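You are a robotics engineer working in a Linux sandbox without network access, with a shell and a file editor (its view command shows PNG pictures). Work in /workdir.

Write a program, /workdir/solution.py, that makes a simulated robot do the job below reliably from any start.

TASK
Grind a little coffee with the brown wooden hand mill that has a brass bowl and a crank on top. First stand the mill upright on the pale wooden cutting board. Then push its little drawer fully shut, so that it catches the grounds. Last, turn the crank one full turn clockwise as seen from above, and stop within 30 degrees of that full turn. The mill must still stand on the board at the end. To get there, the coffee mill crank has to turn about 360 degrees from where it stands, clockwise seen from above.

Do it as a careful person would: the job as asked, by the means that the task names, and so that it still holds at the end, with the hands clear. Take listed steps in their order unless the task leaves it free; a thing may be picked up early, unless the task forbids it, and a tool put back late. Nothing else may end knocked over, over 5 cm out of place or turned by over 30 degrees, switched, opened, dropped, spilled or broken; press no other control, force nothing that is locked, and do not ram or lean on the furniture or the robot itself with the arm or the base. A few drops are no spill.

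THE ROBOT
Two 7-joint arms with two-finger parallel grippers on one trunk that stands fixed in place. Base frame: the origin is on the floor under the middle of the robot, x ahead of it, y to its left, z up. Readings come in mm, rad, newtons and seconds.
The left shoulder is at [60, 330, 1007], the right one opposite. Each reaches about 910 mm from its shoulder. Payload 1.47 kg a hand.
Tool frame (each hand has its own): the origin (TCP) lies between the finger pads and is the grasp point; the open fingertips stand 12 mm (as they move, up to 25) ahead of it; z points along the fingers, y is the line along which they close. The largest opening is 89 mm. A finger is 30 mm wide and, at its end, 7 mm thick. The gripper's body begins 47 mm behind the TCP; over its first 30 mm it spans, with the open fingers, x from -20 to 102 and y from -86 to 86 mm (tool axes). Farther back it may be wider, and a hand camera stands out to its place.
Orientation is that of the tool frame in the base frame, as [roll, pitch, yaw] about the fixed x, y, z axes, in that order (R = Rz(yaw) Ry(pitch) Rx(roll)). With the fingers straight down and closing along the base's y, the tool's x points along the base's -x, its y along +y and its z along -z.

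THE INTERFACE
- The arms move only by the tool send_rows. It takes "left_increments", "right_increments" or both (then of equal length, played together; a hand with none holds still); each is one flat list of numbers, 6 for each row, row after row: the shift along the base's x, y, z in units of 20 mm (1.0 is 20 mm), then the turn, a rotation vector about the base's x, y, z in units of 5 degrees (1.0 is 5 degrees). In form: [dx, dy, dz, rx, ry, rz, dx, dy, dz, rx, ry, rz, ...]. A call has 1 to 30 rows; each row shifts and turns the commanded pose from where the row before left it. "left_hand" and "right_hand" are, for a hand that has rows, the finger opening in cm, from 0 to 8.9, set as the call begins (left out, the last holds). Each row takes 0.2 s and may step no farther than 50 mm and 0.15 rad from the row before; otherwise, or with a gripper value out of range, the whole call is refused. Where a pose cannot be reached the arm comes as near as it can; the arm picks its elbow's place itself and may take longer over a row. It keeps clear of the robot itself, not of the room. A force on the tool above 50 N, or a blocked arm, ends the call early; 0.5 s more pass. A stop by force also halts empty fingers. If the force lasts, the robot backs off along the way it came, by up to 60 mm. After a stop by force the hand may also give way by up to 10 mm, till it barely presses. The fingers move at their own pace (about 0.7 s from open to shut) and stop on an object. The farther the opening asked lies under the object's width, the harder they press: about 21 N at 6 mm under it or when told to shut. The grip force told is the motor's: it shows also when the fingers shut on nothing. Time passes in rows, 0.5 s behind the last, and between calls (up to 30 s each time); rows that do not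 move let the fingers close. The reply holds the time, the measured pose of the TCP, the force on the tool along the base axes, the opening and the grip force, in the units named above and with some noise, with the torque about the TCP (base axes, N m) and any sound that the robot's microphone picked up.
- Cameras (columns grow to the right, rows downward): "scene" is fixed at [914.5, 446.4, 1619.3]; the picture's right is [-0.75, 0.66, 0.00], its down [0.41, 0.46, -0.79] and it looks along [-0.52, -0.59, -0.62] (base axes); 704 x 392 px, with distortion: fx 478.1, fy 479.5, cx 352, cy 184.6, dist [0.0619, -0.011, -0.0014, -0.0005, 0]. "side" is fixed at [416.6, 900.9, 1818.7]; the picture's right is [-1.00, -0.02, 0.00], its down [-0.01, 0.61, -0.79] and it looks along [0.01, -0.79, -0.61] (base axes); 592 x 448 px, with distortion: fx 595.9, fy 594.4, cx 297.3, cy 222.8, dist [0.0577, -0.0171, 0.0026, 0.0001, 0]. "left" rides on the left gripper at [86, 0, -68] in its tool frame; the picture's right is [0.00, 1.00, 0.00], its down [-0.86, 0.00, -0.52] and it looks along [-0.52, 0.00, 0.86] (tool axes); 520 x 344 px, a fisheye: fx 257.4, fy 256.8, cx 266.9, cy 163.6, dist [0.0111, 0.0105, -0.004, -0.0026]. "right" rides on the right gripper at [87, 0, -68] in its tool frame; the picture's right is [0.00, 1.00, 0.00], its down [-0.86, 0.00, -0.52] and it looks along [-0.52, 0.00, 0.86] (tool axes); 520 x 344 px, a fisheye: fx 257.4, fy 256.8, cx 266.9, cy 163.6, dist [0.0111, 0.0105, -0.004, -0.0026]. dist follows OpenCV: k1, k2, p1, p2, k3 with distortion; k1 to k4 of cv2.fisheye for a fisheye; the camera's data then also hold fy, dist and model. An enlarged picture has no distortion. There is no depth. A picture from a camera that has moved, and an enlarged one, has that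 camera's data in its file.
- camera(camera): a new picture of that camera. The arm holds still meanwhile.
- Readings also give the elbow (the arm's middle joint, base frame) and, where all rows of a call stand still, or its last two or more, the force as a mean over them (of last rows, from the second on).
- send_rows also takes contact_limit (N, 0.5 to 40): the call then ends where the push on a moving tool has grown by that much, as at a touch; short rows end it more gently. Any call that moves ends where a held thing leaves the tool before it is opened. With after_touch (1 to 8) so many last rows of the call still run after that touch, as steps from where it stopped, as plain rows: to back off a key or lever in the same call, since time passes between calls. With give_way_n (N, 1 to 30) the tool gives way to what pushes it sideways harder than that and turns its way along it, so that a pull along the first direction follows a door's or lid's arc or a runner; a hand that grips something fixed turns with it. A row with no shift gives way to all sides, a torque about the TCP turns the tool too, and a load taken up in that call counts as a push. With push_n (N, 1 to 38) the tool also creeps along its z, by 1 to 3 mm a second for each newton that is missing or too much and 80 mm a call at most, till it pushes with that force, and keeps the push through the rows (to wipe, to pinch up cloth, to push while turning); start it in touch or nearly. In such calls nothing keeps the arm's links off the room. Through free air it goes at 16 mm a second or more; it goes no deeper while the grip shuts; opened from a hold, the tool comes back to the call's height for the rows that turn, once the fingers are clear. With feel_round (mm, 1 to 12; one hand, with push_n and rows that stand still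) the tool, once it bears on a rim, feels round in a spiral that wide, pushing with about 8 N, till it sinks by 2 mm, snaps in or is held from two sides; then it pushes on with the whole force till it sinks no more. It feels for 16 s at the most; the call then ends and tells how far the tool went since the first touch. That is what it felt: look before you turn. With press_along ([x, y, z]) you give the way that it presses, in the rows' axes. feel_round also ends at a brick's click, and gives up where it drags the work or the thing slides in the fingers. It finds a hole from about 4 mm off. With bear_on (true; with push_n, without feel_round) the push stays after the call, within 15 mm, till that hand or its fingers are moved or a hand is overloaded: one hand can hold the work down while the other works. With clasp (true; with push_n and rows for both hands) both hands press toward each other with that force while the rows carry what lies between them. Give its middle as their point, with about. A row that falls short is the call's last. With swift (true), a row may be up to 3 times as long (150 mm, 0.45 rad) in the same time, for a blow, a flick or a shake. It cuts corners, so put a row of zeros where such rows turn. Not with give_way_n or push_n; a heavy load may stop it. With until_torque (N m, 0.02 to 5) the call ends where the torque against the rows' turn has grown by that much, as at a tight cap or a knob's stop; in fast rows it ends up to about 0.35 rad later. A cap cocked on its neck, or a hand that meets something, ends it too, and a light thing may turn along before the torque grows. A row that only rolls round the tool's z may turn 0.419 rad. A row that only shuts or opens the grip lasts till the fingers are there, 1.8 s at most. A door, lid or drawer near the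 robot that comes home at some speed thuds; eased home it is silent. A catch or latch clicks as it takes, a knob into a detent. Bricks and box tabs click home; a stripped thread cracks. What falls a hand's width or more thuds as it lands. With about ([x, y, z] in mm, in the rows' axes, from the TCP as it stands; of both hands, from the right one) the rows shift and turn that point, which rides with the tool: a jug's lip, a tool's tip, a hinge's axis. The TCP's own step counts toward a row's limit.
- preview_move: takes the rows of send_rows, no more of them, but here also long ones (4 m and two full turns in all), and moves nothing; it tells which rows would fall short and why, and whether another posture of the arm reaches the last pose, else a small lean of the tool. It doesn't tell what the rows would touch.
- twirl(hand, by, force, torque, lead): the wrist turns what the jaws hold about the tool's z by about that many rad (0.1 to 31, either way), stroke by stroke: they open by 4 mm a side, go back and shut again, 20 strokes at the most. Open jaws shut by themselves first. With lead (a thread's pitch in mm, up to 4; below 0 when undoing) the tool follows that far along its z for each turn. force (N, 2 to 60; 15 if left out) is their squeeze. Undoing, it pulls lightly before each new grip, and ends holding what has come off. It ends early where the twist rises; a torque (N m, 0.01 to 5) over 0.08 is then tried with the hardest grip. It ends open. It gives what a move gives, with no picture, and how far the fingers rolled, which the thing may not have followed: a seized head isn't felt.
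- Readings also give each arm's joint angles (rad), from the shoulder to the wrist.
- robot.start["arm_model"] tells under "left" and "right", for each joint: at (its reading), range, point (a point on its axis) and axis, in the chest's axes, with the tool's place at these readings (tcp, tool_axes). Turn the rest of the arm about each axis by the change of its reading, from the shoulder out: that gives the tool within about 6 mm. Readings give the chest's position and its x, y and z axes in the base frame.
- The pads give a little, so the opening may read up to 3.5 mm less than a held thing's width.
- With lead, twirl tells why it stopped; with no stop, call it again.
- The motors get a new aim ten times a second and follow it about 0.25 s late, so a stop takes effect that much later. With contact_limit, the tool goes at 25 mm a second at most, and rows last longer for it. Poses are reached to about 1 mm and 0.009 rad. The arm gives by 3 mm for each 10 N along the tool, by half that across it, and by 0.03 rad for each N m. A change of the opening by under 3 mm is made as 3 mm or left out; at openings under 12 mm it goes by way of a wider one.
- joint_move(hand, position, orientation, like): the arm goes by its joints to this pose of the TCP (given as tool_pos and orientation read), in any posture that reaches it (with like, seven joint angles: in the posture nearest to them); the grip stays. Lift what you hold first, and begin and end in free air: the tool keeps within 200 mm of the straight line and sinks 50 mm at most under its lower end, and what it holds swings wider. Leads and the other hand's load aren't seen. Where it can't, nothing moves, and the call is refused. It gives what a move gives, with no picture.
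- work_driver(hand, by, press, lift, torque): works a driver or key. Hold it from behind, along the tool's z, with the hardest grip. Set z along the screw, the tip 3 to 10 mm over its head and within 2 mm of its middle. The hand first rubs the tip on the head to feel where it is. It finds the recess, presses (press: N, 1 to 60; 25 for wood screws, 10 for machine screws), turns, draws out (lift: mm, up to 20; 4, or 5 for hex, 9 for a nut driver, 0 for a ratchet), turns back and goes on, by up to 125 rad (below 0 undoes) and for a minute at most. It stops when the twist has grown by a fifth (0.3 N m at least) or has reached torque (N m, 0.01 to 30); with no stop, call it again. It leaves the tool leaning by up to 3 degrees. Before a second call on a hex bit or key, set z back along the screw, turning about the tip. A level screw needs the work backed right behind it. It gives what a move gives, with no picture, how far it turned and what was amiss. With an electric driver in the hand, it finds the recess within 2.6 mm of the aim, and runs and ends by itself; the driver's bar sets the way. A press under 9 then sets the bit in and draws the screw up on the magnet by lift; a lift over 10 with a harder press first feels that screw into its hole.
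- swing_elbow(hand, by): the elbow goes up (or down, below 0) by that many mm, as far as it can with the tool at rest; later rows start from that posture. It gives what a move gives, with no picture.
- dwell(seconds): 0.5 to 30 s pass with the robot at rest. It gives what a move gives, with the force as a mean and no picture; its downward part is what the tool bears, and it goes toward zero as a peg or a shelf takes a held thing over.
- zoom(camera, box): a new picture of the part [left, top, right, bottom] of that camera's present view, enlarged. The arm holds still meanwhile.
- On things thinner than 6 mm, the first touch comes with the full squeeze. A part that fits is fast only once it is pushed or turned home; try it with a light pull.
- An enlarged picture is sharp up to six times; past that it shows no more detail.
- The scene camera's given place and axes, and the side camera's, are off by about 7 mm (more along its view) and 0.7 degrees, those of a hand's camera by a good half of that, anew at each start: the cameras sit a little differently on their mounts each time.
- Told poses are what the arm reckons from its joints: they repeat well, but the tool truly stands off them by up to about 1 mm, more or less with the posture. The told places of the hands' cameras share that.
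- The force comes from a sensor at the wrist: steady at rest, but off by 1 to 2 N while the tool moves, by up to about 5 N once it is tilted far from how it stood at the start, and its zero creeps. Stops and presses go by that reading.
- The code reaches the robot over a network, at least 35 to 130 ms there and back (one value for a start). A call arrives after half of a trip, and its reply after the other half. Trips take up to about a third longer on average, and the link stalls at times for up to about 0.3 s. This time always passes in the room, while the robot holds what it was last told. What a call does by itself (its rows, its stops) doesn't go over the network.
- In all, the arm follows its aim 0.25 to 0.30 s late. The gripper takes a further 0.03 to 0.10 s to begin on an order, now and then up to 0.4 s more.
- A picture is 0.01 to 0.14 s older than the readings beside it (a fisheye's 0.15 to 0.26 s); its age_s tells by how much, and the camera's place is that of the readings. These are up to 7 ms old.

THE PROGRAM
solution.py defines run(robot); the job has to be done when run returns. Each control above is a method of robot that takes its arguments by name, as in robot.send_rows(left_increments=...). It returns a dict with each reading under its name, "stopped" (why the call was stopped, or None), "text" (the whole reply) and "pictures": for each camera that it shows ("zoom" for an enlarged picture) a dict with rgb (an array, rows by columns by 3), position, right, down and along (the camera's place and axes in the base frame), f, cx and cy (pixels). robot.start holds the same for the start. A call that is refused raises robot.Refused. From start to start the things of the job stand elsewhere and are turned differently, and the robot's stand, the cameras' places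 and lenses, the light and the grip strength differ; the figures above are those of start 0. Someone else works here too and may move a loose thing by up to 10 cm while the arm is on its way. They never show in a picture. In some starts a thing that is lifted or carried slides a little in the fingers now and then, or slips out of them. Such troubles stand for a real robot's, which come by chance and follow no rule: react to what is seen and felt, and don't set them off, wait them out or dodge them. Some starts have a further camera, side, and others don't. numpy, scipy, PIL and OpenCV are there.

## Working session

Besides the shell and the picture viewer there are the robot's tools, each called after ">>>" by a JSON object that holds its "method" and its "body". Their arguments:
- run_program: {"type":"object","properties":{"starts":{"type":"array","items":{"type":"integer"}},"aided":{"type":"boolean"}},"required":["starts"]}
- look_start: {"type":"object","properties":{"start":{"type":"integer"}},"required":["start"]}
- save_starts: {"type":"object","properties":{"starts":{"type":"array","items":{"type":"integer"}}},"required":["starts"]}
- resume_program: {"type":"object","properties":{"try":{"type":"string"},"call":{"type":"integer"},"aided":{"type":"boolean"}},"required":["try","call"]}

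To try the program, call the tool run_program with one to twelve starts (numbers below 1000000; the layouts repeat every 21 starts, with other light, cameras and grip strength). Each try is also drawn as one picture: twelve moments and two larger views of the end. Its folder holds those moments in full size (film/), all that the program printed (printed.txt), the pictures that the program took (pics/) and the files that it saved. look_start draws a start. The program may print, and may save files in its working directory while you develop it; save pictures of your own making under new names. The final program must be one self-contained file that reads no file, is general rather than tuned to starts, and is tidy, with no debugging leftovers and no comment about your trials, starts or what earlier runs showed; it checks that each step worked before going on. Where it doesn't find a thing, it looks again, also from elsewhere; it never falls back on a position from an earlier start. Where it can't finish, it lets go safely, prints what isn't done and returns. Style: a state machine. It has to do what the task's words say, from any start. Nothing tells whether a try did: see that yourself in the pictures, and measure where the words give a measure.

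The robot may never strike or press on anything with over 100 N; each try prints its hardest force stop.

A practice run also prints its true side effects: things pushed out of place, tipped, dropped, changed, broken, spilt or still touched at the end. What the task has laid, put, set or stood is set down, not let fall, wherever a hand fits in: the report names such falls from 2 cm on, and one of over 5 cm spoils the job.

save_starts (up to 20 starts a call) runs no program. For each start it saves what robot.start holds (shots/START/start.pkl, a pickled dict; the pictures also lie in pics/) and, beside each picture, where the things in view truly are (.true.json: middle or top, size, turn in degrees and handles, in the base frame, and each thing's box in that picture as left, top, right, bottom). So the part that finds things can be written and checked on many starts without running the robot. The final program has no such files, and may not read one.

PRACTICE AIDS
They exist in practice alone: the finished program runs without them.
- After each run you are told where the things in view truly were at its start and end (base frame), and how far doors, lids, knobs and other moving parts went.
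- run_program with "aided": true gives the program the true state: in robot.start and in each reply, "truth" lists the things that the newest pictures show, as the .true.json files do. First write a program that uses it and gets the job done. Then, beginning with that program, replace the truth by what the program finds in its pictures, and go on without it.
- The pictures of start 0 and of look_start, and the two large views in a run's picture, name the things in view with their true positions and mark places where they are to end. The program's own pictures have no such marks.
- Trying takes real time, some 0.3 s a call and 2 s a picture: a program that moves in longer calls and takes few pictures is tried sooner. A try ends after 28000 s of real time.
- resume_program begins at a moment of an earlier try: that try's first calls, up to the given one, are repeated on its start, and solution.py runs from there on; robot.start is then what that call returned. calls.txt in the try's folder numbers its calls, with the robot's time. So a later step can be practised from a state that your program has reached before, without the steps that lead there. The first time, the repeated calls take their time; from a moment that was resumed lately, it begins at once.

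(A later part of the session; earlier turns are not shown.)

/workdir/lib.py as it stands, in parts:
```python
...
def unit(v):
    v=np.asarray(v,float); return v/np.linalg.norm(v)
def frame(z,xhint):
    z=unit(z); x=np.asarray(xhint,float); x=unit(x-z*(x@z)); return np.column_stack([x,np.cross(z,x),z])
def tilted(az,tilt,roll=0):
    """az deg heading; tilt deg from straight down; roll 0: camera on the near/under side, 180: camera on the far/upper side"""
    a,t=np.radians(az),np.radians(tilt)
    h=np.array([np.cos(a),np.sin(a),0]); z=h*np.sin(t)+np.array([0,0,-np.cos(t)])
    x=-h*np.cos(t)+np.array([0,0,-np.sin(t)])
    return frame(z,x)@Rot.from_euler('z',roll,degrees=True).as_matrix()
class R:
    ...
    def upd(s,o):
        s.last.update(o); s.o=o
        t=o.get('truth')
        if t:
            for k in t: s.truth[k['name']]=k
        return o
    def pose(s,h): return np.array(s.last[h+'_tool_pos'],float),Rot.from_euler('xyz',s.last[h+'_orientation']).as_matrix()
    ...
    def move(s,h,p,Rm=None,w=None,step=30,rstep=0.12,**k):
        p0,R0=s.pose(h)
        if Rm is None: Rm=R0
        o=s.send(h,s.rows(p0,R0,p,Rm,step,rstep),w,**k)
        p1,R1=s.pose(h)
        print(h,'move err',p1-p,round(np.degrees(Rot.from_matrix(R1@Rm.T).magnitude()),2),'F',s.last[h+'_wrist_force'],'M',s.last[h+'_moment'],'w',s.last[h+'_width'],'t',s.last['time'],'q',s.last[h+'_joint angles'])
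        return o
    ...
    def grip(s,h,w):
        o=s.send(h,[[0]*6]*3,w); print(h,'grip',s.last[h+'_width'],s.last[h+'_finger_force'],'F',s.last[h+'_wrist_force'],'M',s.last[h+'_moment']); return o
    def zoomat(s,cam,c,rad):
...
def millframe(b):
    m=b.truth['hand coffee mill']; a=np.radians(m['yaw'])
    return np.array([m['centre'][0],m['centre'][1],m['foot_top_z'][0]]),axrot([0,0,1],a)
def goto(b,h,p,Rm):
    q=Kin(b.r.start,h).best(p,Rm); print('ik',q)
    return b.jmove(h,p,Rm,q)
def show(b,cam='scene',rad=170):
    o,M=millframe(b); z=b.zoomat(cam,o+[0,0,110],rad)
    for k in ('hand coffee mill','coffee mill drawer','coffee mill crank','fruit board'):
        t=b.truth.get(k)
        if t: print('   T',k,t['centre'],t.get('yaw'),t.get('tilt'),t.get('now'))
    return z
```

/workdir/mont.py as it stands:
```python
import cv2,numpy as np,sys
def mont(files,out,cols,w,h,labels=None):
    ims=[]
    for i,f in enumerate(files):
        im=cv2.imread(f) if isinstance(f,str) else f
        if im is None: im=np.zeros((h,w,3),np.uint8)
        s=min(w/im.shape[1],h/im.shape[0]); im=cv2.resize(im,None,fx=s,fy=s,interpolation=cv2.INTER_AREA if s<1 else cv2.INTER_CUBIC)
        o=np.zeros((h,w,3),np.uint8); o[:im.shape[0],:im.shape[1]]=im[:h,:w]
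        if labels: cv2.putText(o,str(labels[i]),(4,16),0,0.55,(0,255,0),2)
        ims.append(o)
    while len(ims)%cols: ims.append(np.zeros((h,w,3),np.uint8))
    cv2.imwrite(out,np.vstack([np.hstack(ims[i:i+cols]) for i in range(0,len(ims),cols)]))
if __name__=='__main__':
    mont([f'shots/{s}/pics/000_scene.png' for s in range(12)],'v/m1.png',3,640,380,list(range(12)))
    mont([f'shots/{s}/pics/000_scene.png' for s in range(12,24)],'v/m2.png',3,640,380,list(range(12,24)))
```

View /workdir/v/a.png

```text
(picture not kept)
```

```bash
cd /workdir; cat > exp3.py <<'E'
def run(robot):
    b=R(robot); o,M=millframe(b)
    b.move('right',[301,-350,1280])
    Rm=tilted(-15,10,180)
    def cp(a,r=78): return o+M@[r*np.cos(np.radians(a)),r*np.sin(np.radians(a)),0]
    p=cp(0)+M[:,1]*45
    goto(b,'left',np.array([500,150,1260.]),Rm)
    b.grip('left',0)
    b.move('left',p+[0,0,260],Rm)
    b.move('left',p+[0,0,210],Rm)
    b.upd(robot.dwell(seconds=0.5)); print(b.last['left_wrist_force'])
    for d in range(35,-10,-5):
        b.move('left',cp(0)+M[:,1]*d+[0,0,210],Rm,step=2.5)
        if d%15==10: show(b,'side')
    b.move('left',p+[0,0,260],Rm)
    show(b,'side')
    # rim pinch opposite the crank
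    o,M=millframe(b)
    rad=-M[:,0]
    z=unit(-rad*np.sin(.27)+[0,0,-np.cos(.27)])
    Rm=frame(z,M[:,1])
    p=o+rad*48+[0,0,140]
    b.move('left',p-z*110,Rm,w=30)
    b.move('left',p-z*40,Rm,w=30)
    b.move('left',p,Rm,step=5,contact_limit=8)
    show(b,'side')
    b.upd(robot.dwell(seconds=0.5)); print(b.last['left_wrist_force'],b.last['left_moment'])
    b.grip('left',0)
    show(b,'side')
    for dz in (5,10,15,25,35):
        b.move('left',p+[0,0,dz],Rm,step=3)
        show(b,'side')
    b.upd(robot.dwell(seconds=3)); print(b.last['left_wrist_force'],b.last['left_moment'])
    show(b,'side')
    b.move('left',p,Rm,step=3)
    b.grip('left',30)
    b.move('left',p-z*80,Rm)
    show(b,'side')
E
cat lib.py exp3.py > solution.py
```

```text
(no output)
```

>>> {"method": "run_program", "body": {"starts": [7], "aided": true}}

```text
start 7: the program ran to its end; ended at 52 s after 43 calls; force stops 0; side effects: none; picture: runs/006_start7/film.png
truly, at the start (base frame, mm): hand coffee mill middle [613.0, 176.0, 1009.0], turned -87.0 degrees; fruit board middle [576.0, -95.0, 939.0], turned -97.0 degrees; coffee mill drawer middle [553.0, 173.0, 964.0], slid to 50.0 (shut 0.0, open 70.0); coffee mill crank middle [617.0, 111.0, 1119.0], turned to -0.0 degrees (shut 0.0, open 360.0)
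truly, at the end (base frame, mm): hand coffee mill middle [613.0, 177.0, 1009.0], turned -87.0 degrees; fruit board middle [576.0, -95.0, 939.0], turned -97.0 degrees; coffee mill drawer middle [552.0, 173.0, 964.0], slid to 50.0 (shut 0.0, open 70.0); coffee mill crank middle [590.0, 116.0, 1119.0], turned to 23.7 degrees (shut 0.0, open 360.0); coffee cup middle [830.0, 239.0, 967.0], turned 90.0 degrees; coffee capsule middle [800.0, 130.0, 948.0], turned 0.0 degrees; mug middle [830.0, 379.0, 981.0], turned 90.0 degrees; coffee capsule middle [870.0, 130.0, 948.0], turned 0.0 degrees; sweet pepper middle [795.0, -12.0, 962.0], turned -90.0 degrees; milk jug middle [855.0, 550.0, 1000.0], turned 0.0 degrees; sweet pepper middle [865.0, -12.0, 962.0], turned -90.0 degrees; pepper roaster switch middle [946.0, 30.0, 979.0], turned to -8.0 degrees (shut -8.0, open 8.0); dishcloth drawer middle [689.0, 75.0, 753.0], slid to 0.0 (shut 0.0, open 377.0)
truly, parts that move: coffee mill drawer slides from 0 (shut) to 70 (open) mm: 50 at the start, 50 to 50 on the way, 50 at the end; coffee mill crank turns from 0 (shut) to 360 (open) degrees: -0 at the start, -0 to 23.8 on the way, 23.7 at the end; pepper roaster switch turns from -8 (shut) to 8 (open) degrees: -8 at the start, -8 to -8 on the way, -8 at the end; dishcloth drawer slides from 0 (shut) to 377 (open) mm: 0 at the start, 0 to 0 on the way, 0 at the end
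.0] None None 50.0
   T coffee mill crank [590.0, 119.0, 1120.0] None None 23.8
   T fruit board [576.0, -95.0, 939.0] -97.0 0 None
left move err [ 0.41 -0.33  3.2 ] 0.64 F [-0.4, -0.6, -8.5] M [0.36, -0.01, -0.02] w 7.7 t 38.2 q [0.099, 0.253, -0.031, 1.41, 0.29, 1.447, 0.094]
   T hand coffee mill [614.0, 176.0, 1023.0] -86.0 2 None
   T coffee mill drawer [553.0, 171.0, 978.0] None None 50.0
   T coffee mill crank [591.0, 119.0, 1134.0] None None 23.8
   T fruit board [576.0, -95.0, 939.0] -97.0 0 None
left move err [-0.69  0.07 -1.1 ] 0.24 F [-0.3, -0.5, -9.0] M [0.44, -0.02, 0.0] w 7.7 t 39.2 q [0.101, 0.253, -0.031, 1.407, 0.281, 1.454, 0.096]
   T hand coffee mill [613.0, 177.0, 1024.0] -87.0 1 None
   T coffee mill drawer [553.0, 173.0, 979.0] None None 50.0
   T coffee mill crank [590.0, 119.0, 1135.0] None None 23.8
   T fruit board [576.0, -95.0, 939.0] -97.0 0 None
left move err [0.51 0.27 1.8 ] 0.3 F [-0.3, -0.4, -8.5] M [0.45, -0.04, 0.0] w 7.7 t 40.9 q [0.101, 0.258, -0.031, 1.361, 0.276, 1.484, 0.106]
   T hand coffee mill [614.0, 178.0, 1036.0] -87.0 1 None
   T coffee mill drawer [554.0, 173.0, 991.0] None None 50.0
   T coffee mill crank [591.0, 118.0, 1147.0] None None 23.8
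   T fruit board [576.0, -95.0, 939.0] -97.0 0 None
left move err [ 0.11 -0.33 -0.5 ] 0.17 F [0.1, -0.2, -8.6] M [0.42, 0.03, -0.01] w 7.7 t 42.2 q [0.101, 0.267, -0.03, 1.328, 0.276, 1.513, 0.113]
   T hand coffee mill [613.0, 177.0, 1044.0] -87.0 1 None
   T coffee mill drawer [553.0, 173.0, 999.0] None None 50.0
   T coffee mill crank [590.0, 118.0, 1154.0] None None 23.8
   T fruit board [576.0, -95.0, 939.0] -97.0 0 None
[-0.1, -0.3, -8.4] [0.44, -0.01, 0.0]
   T hand coffee mill [613.0, 177.0, 1044.0] -87.0 1 None
   T coffee mill drawer [553.0, 173.0, 999.0] None None 50.0
   T coffee mill crank [590.0, 118.0, 1154.0] None None 23.8
   T fruit board [576.0, -95.0, 939.0] -97.0 0 None
left move err [ 0.01 -0.33  1.  ] 0.43 F [0.1, -0.6, -6.3] M [0.47, 0.05, -0.01] w 7.7 t 49.1 q [0.103, 0.25, -0.028, 1.445, 0.278, 1.419, 0.084]
left grip 29.7 0.0 F [-0.4, -0.2, -0.1] M [0.01, -0.06, 0.01]
left move err [ 0.13  0.96 -1.2 ] 0.38 F [-0.2, -0.6, -0.4] M [0.06, -0.04, 0.0] w 29.7 t 51.8 q [0.058, 0.312, -0.04, 1.141, 0.286, 1.669, 0.106]
   T hand coffee mill [613.0, 177.0, 1009.0] -87.0 0 None
   T coffee mill drawer [552.0, 173.0, 964.0] None None 50.0
   T coffee mill crank [590.0, 116.0, 1119.0] None None 23.7
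   T fruit board [576.0, -95.0, 939.0] -97.0 0 None
```

```bash
cd /workdir; cat > last.sh <<'E'
#!/bin/bash
# usage: last.sh [start] -> dir of the newest run
ls -d runs/*_start${1:-*} | tail -1
E
chmod +x last.sh; d=$(./last.sh); cut -c1-130 $d/printed.txt | grep -v "T fruit\|T coffee mill drawer" | head -90;  python3 -c "
from mont import *
import glob
f=sorted(glob.glob('$d/pics/*zoom*.png'));print(len(f))
mont(f[:12],'v/a.png',4,480,370)"
```

```text
right move err [0.2 0.3 0. ] 0.06 F [-0.3, -0.3, 0.1] M [0.05, -0.03, -0.01] w 88.9 t 2.4 q [0.658, -0.562, -0.346, 1.538, -0.213,
ik [ 0.4   0.04  0.01  1.17 -0.02  1.75  0.13]
left jmove err [-0.2 -0.7  0.6] t 6.2 q [0.471, 0.04, -0.073, 1.171, -0.019, 1.754, 0.131]
left grip 0.0 19.3 F [-0.3, -0.2, -0.3] M [0.03, -0.06, 0.01]
left move err [-40.22  12.34  13.2 ] 0.1 F [-0.2, 0.3, -0.4] M [-0.03, -0.03, -0.02] w 0.0 t 10.0 q [0.391, 0.684, -0.059, 0.368, 
left move err [-0.72  0.14  0.9 ] 0.33 F [0.0, 0.0, -0.3] M [0.0, -0.01, -0.01] w 0.0 t 12.0 q [0.389, 0.623, -0.033, 0.693, -0.00
[-0.1, 0.0, -0.3]
left move err [ 0.27 -0.14 -0.9 ] 0.15 F [-0.2, 0.0, -0.3] M [0.0, -0.04, 0.0] w 0.0 t 15.3 q [0.394, 0.555, -0.031, 0.812, 0.0, 1
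left move err [-0.04 -0.08  0.6 ] 0.1 F [0.1, 0.0, -0.4] M [0.01, 0.0, -0.01] w 0.0 t 16.6 q [0.398, 0.522, -0.031, 0.859, -0.002,
left move err [ 0.35 -0.02  0.  ] 0.1 F [0.4, 0.3, -0.3] M [-0.03, -0.02, -0.01] w 0.0 t 17.6 q [0.403, 0.49, -0.03, 0.911, -0.003
   T hand coffee mill [613.0, 176.0, 1009.0] -87.0 0 None
   T coffee mill crank [614.0, 111.0, 1119.0] None None 2.5
left move err [-0.45 -0.55 -0.5 ] 0.38 F [-0.2, 0.2, -0.2] M [-0.03, -0.02, -0.02] w 0.0 t 19.0 q [0.412, 0.454, -0.031, 0.97, -0.
left move err [0.64 0.61 0.7 ] 0.15 F [0.5, 0.0, -0.3] M [0.0, 0.0, -0.01] w 0.0 t 20.1 q [0.408, 0.442, -0.03, 0.984, -0.007, 1.5
left move err [-0.37 -0.23 -0.4 ] 0.22 F [0.4, 0.1, -0.5] M [-0.01, -0.03, 0.0] w 0.0 t 21.3 q [0.415, 0.414, -0.028, 1.03, -0.009
   T hand coffee mill [613.0, 176.0, 1009.0] -87.0 0 None
   T coffee mill crank [601.0, 112.0, 1119.0] None None 13.7
left move err [ 0.02  0.53 -0.1 ] 0.15 F [0.4, -0.4, -0.3] M [0.0, -0.01, 0.0] w 0.0 t 22.4 q [0.417, 0.389, -0.026, 1.063, -0.01,
left move err [-0.38 -0.31  0.2 ] 0.6 F [0.8, -0.1, -0.5] M [0.02, 0.01, 0.0] w 0.0 t 23.7 q [0.424, 0.36, -0.024, 1.11, -0.019, 1
left move err [ 0.51 -0.55 -0.4 ] 0.24 F [0.1, 0.1, -0.4] M [-0.01, -0.01, -0.01] w 0.0 t 24.7 q [0.424, 0.349, -0.024, 1.124, -0.
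   T hand coffee mill [613.0, 176.0, 1009.0] -87.0 0 None
   T coffee mill crank [590.0, 115.0, 1119.0] None None 23.8
left move err [-16.72  -0.16 -16.  ] 0.48 F [-0.3, 0.3, -0.5] M [-0.04, -0.06, -0.01] w 0.0 t 26.2 q [0.389, 0.714, -0.026, 0.424,
   T hand coffee mill [613.0, 176.0, 1009.0] -87.0 0 None
   T coffee mill crank [590.0, 115.0, 1119.0] None None 23.8
left move err [-0.45 -0.43 -0.01] 0.23 F [-0.4, -0.1, -0.1] M [-0.01, -0.05, 0.02] w 29.9 t 28.2 q [0.045, 0.37, -0.049, 0.965, 0.
left move err [ 0.37 -0.09  0.05] 0.41 F [-0.1, -0.4, -0.1] M [0.05, 0.0, -0.01] w 29.9 t 30.3 q [0.089, 0.269, -0.04, 1.312, 0.27
left move err [ 0.01 -0.03  0.2 ] 0.16 F [0.0, -0.5, -0.2] M [0.05, 0.0, 0.0] w 29.9 t 32.7 q [0.106, 0.251, -0.031, 1.445, 0.278,
   T hand coffee mill [613.0, 176.0, 1009.0] -87.0 0 None
   T coffee mill crank [590.0, 115.0, 1119.0] None None 23.8
[0.0, -0.4, -0.3] [0.04, 0.0, -0.01]
left grip 7.7 28.1 F [-0.1, -2.8, 2.1] M [0.21, 0.15, 0.02]
   T hand coffee mill [613.0, 177.0, 1010.0] -87.0 1 None
   T coffee mill crank [590.0, 118.0, 1121.0] None None 23.8
left move err [-0.19  1.07 -4.1 ] 0.6 F [-0.5, -1.5, -5.4] M [0.4, -0.01, 0.02] w 7.7 t 36.7 q [0.108, 0.25, -0.031, 1.445, 0.269,
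   T hand coffee mill [613.0, 179.0, 1010.0] -87.0 1 None
   T coffee mill crank [590.0, 119.0, 1120.0] None None 23.8
left move err [ 0.41 -0.33  3.2 ] 0.64 F [-0.4, -0.6, -8.5] M [0.36, -0.01, -0.02] w 7.7 t 38.2 q [0.099, 0.253, -0.031, 1.41, 0.2
   T hand coffee mill [614.0, 176.0, 1023.0] -86.0 2 None
   T coffee mill crank [591.0, 119.0, 1134.0] None None 23.8
left move err [-0.69  0.07 -1.1 ] 0.24 F [-0.3, -0.5, -9.0] M [0.44, -0.02, 0.0] w 7.7 t 39.2 q [0.101, 0.253, -0.031, 1.407, 0.28
   T hand coffee mill [613.0, 177.0, 1024.0] -87.0 1 None
   T coffee mill crank [590.0, 119.0, 1135.0] None None 23.8
left move err [0.51 0.27 1.8 ] 0.3 F [-0.3, -0.4, -8.5] M [0.45, -0.04, 0.0] w 7.7 t 40.9 q [0.101, 0.258, -0.031, 1.361, 0.276, 1
   T hand coffee mill [614.0, 178.0, 1036.0] -87.0 1 None
   T coffee mill crank [591.0, 118.0, 1147.0] None None 23.8
left move err [ 0.11 -0.33 -0.5 ] 0.17 F [0.1, -0.2, -8.6] M [0.42, 0.03, -0.01] w 7.7 t 42.2 q [0.101, 0.267, -0.03, 1.328, 0.276
   T hand coffee mill [613.0, 177.0, 1044.0] -87.0 1 None
   T coffee mill crank [590.0, 118.0, 1154.0] None None 23.8
[-0.1, -0.3, -8.4] [0.44, -0.01, 0.0]
   T hand coffee mill [613.0, 177.0, 1044.0] -87.0 1 None
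   T coffee mill crank [590.0, 118.0, 1154.0] None None 23.8
left move err [ 0.01 -0.33  1.  ] 0.43 F [0.1, -0.6, -6.3] M [0.47, 0.05, -0.01] w 7.7 t 49.1 q [0.103, 0.25, -0.028, 1.445, 0.278
left grip 29.7 0.0 F [-0.4, -0.2, -0.1] M [0.01, -0.06, 0.01]
left move err [ 0.13  0.96 -1.2 ] 0.38 F [-0.2, -0.6, -0.4] M [0.06, -0.04, 0.0] w 29.7 t 51.8 q [0.058, 0.312, -0.04, 1.141, 0.28
   T hand coffee mill [613.0, 177.0, 1009.0] -87.0 0 None
   T coffee mill crank [590.0, 116.0, 1119.0] None None 23.7
13
```

View /workdir/v/a.png

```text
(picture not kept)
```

```bash
cd /workdir
cat > exp4.py <<'E'
def run(robot):
    b=R(robot); o,M=millframe(b); D={'start':{k:v for k,v in robot.start.items()},'views':[]}
    def keep(h,z,tag): D['views'].append(dict(h=h,pic=z,tag=tag,pose=b.pose(h),truth=dict(b.truth)))
    for h,y in (('right',-190),('left',190)):
        goto(b,h,np.array([520,y,1290.]),tilted(0,40,180))
    for h in ('left','right'):
        keep(h,b.upd(robot.camera(camera=h))['pictures'][h],'over')
    keep('right',b.zoomat('right',b.truth['fruit board']['centre'],170),'board')
    keep('left',b.zoomat('left',o+[0,0,100],170),'mill')
    pickle.dump(D,open('d.pkl','wb'))
E
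cat lib.py exp4.py > solution.py
python3 -c "
from mont import *
import numpy as np
ims=[cv2.imread(f'shots/{s}/pics/000_left.png') for s in range(6)]+[cv2.imread(f'shots/{s}/pics/000_right.png') for s in range(6)]
for im in ims:
    for x in (150,380): cv2.line(im,(x,0),(x,343),(0,255,0),1)
    cv2.line(im,(0,210),(519,210),(0,255,0),1)
mont(ims,'v/a.png',3,520,344)"
```

```text
(no output)
```

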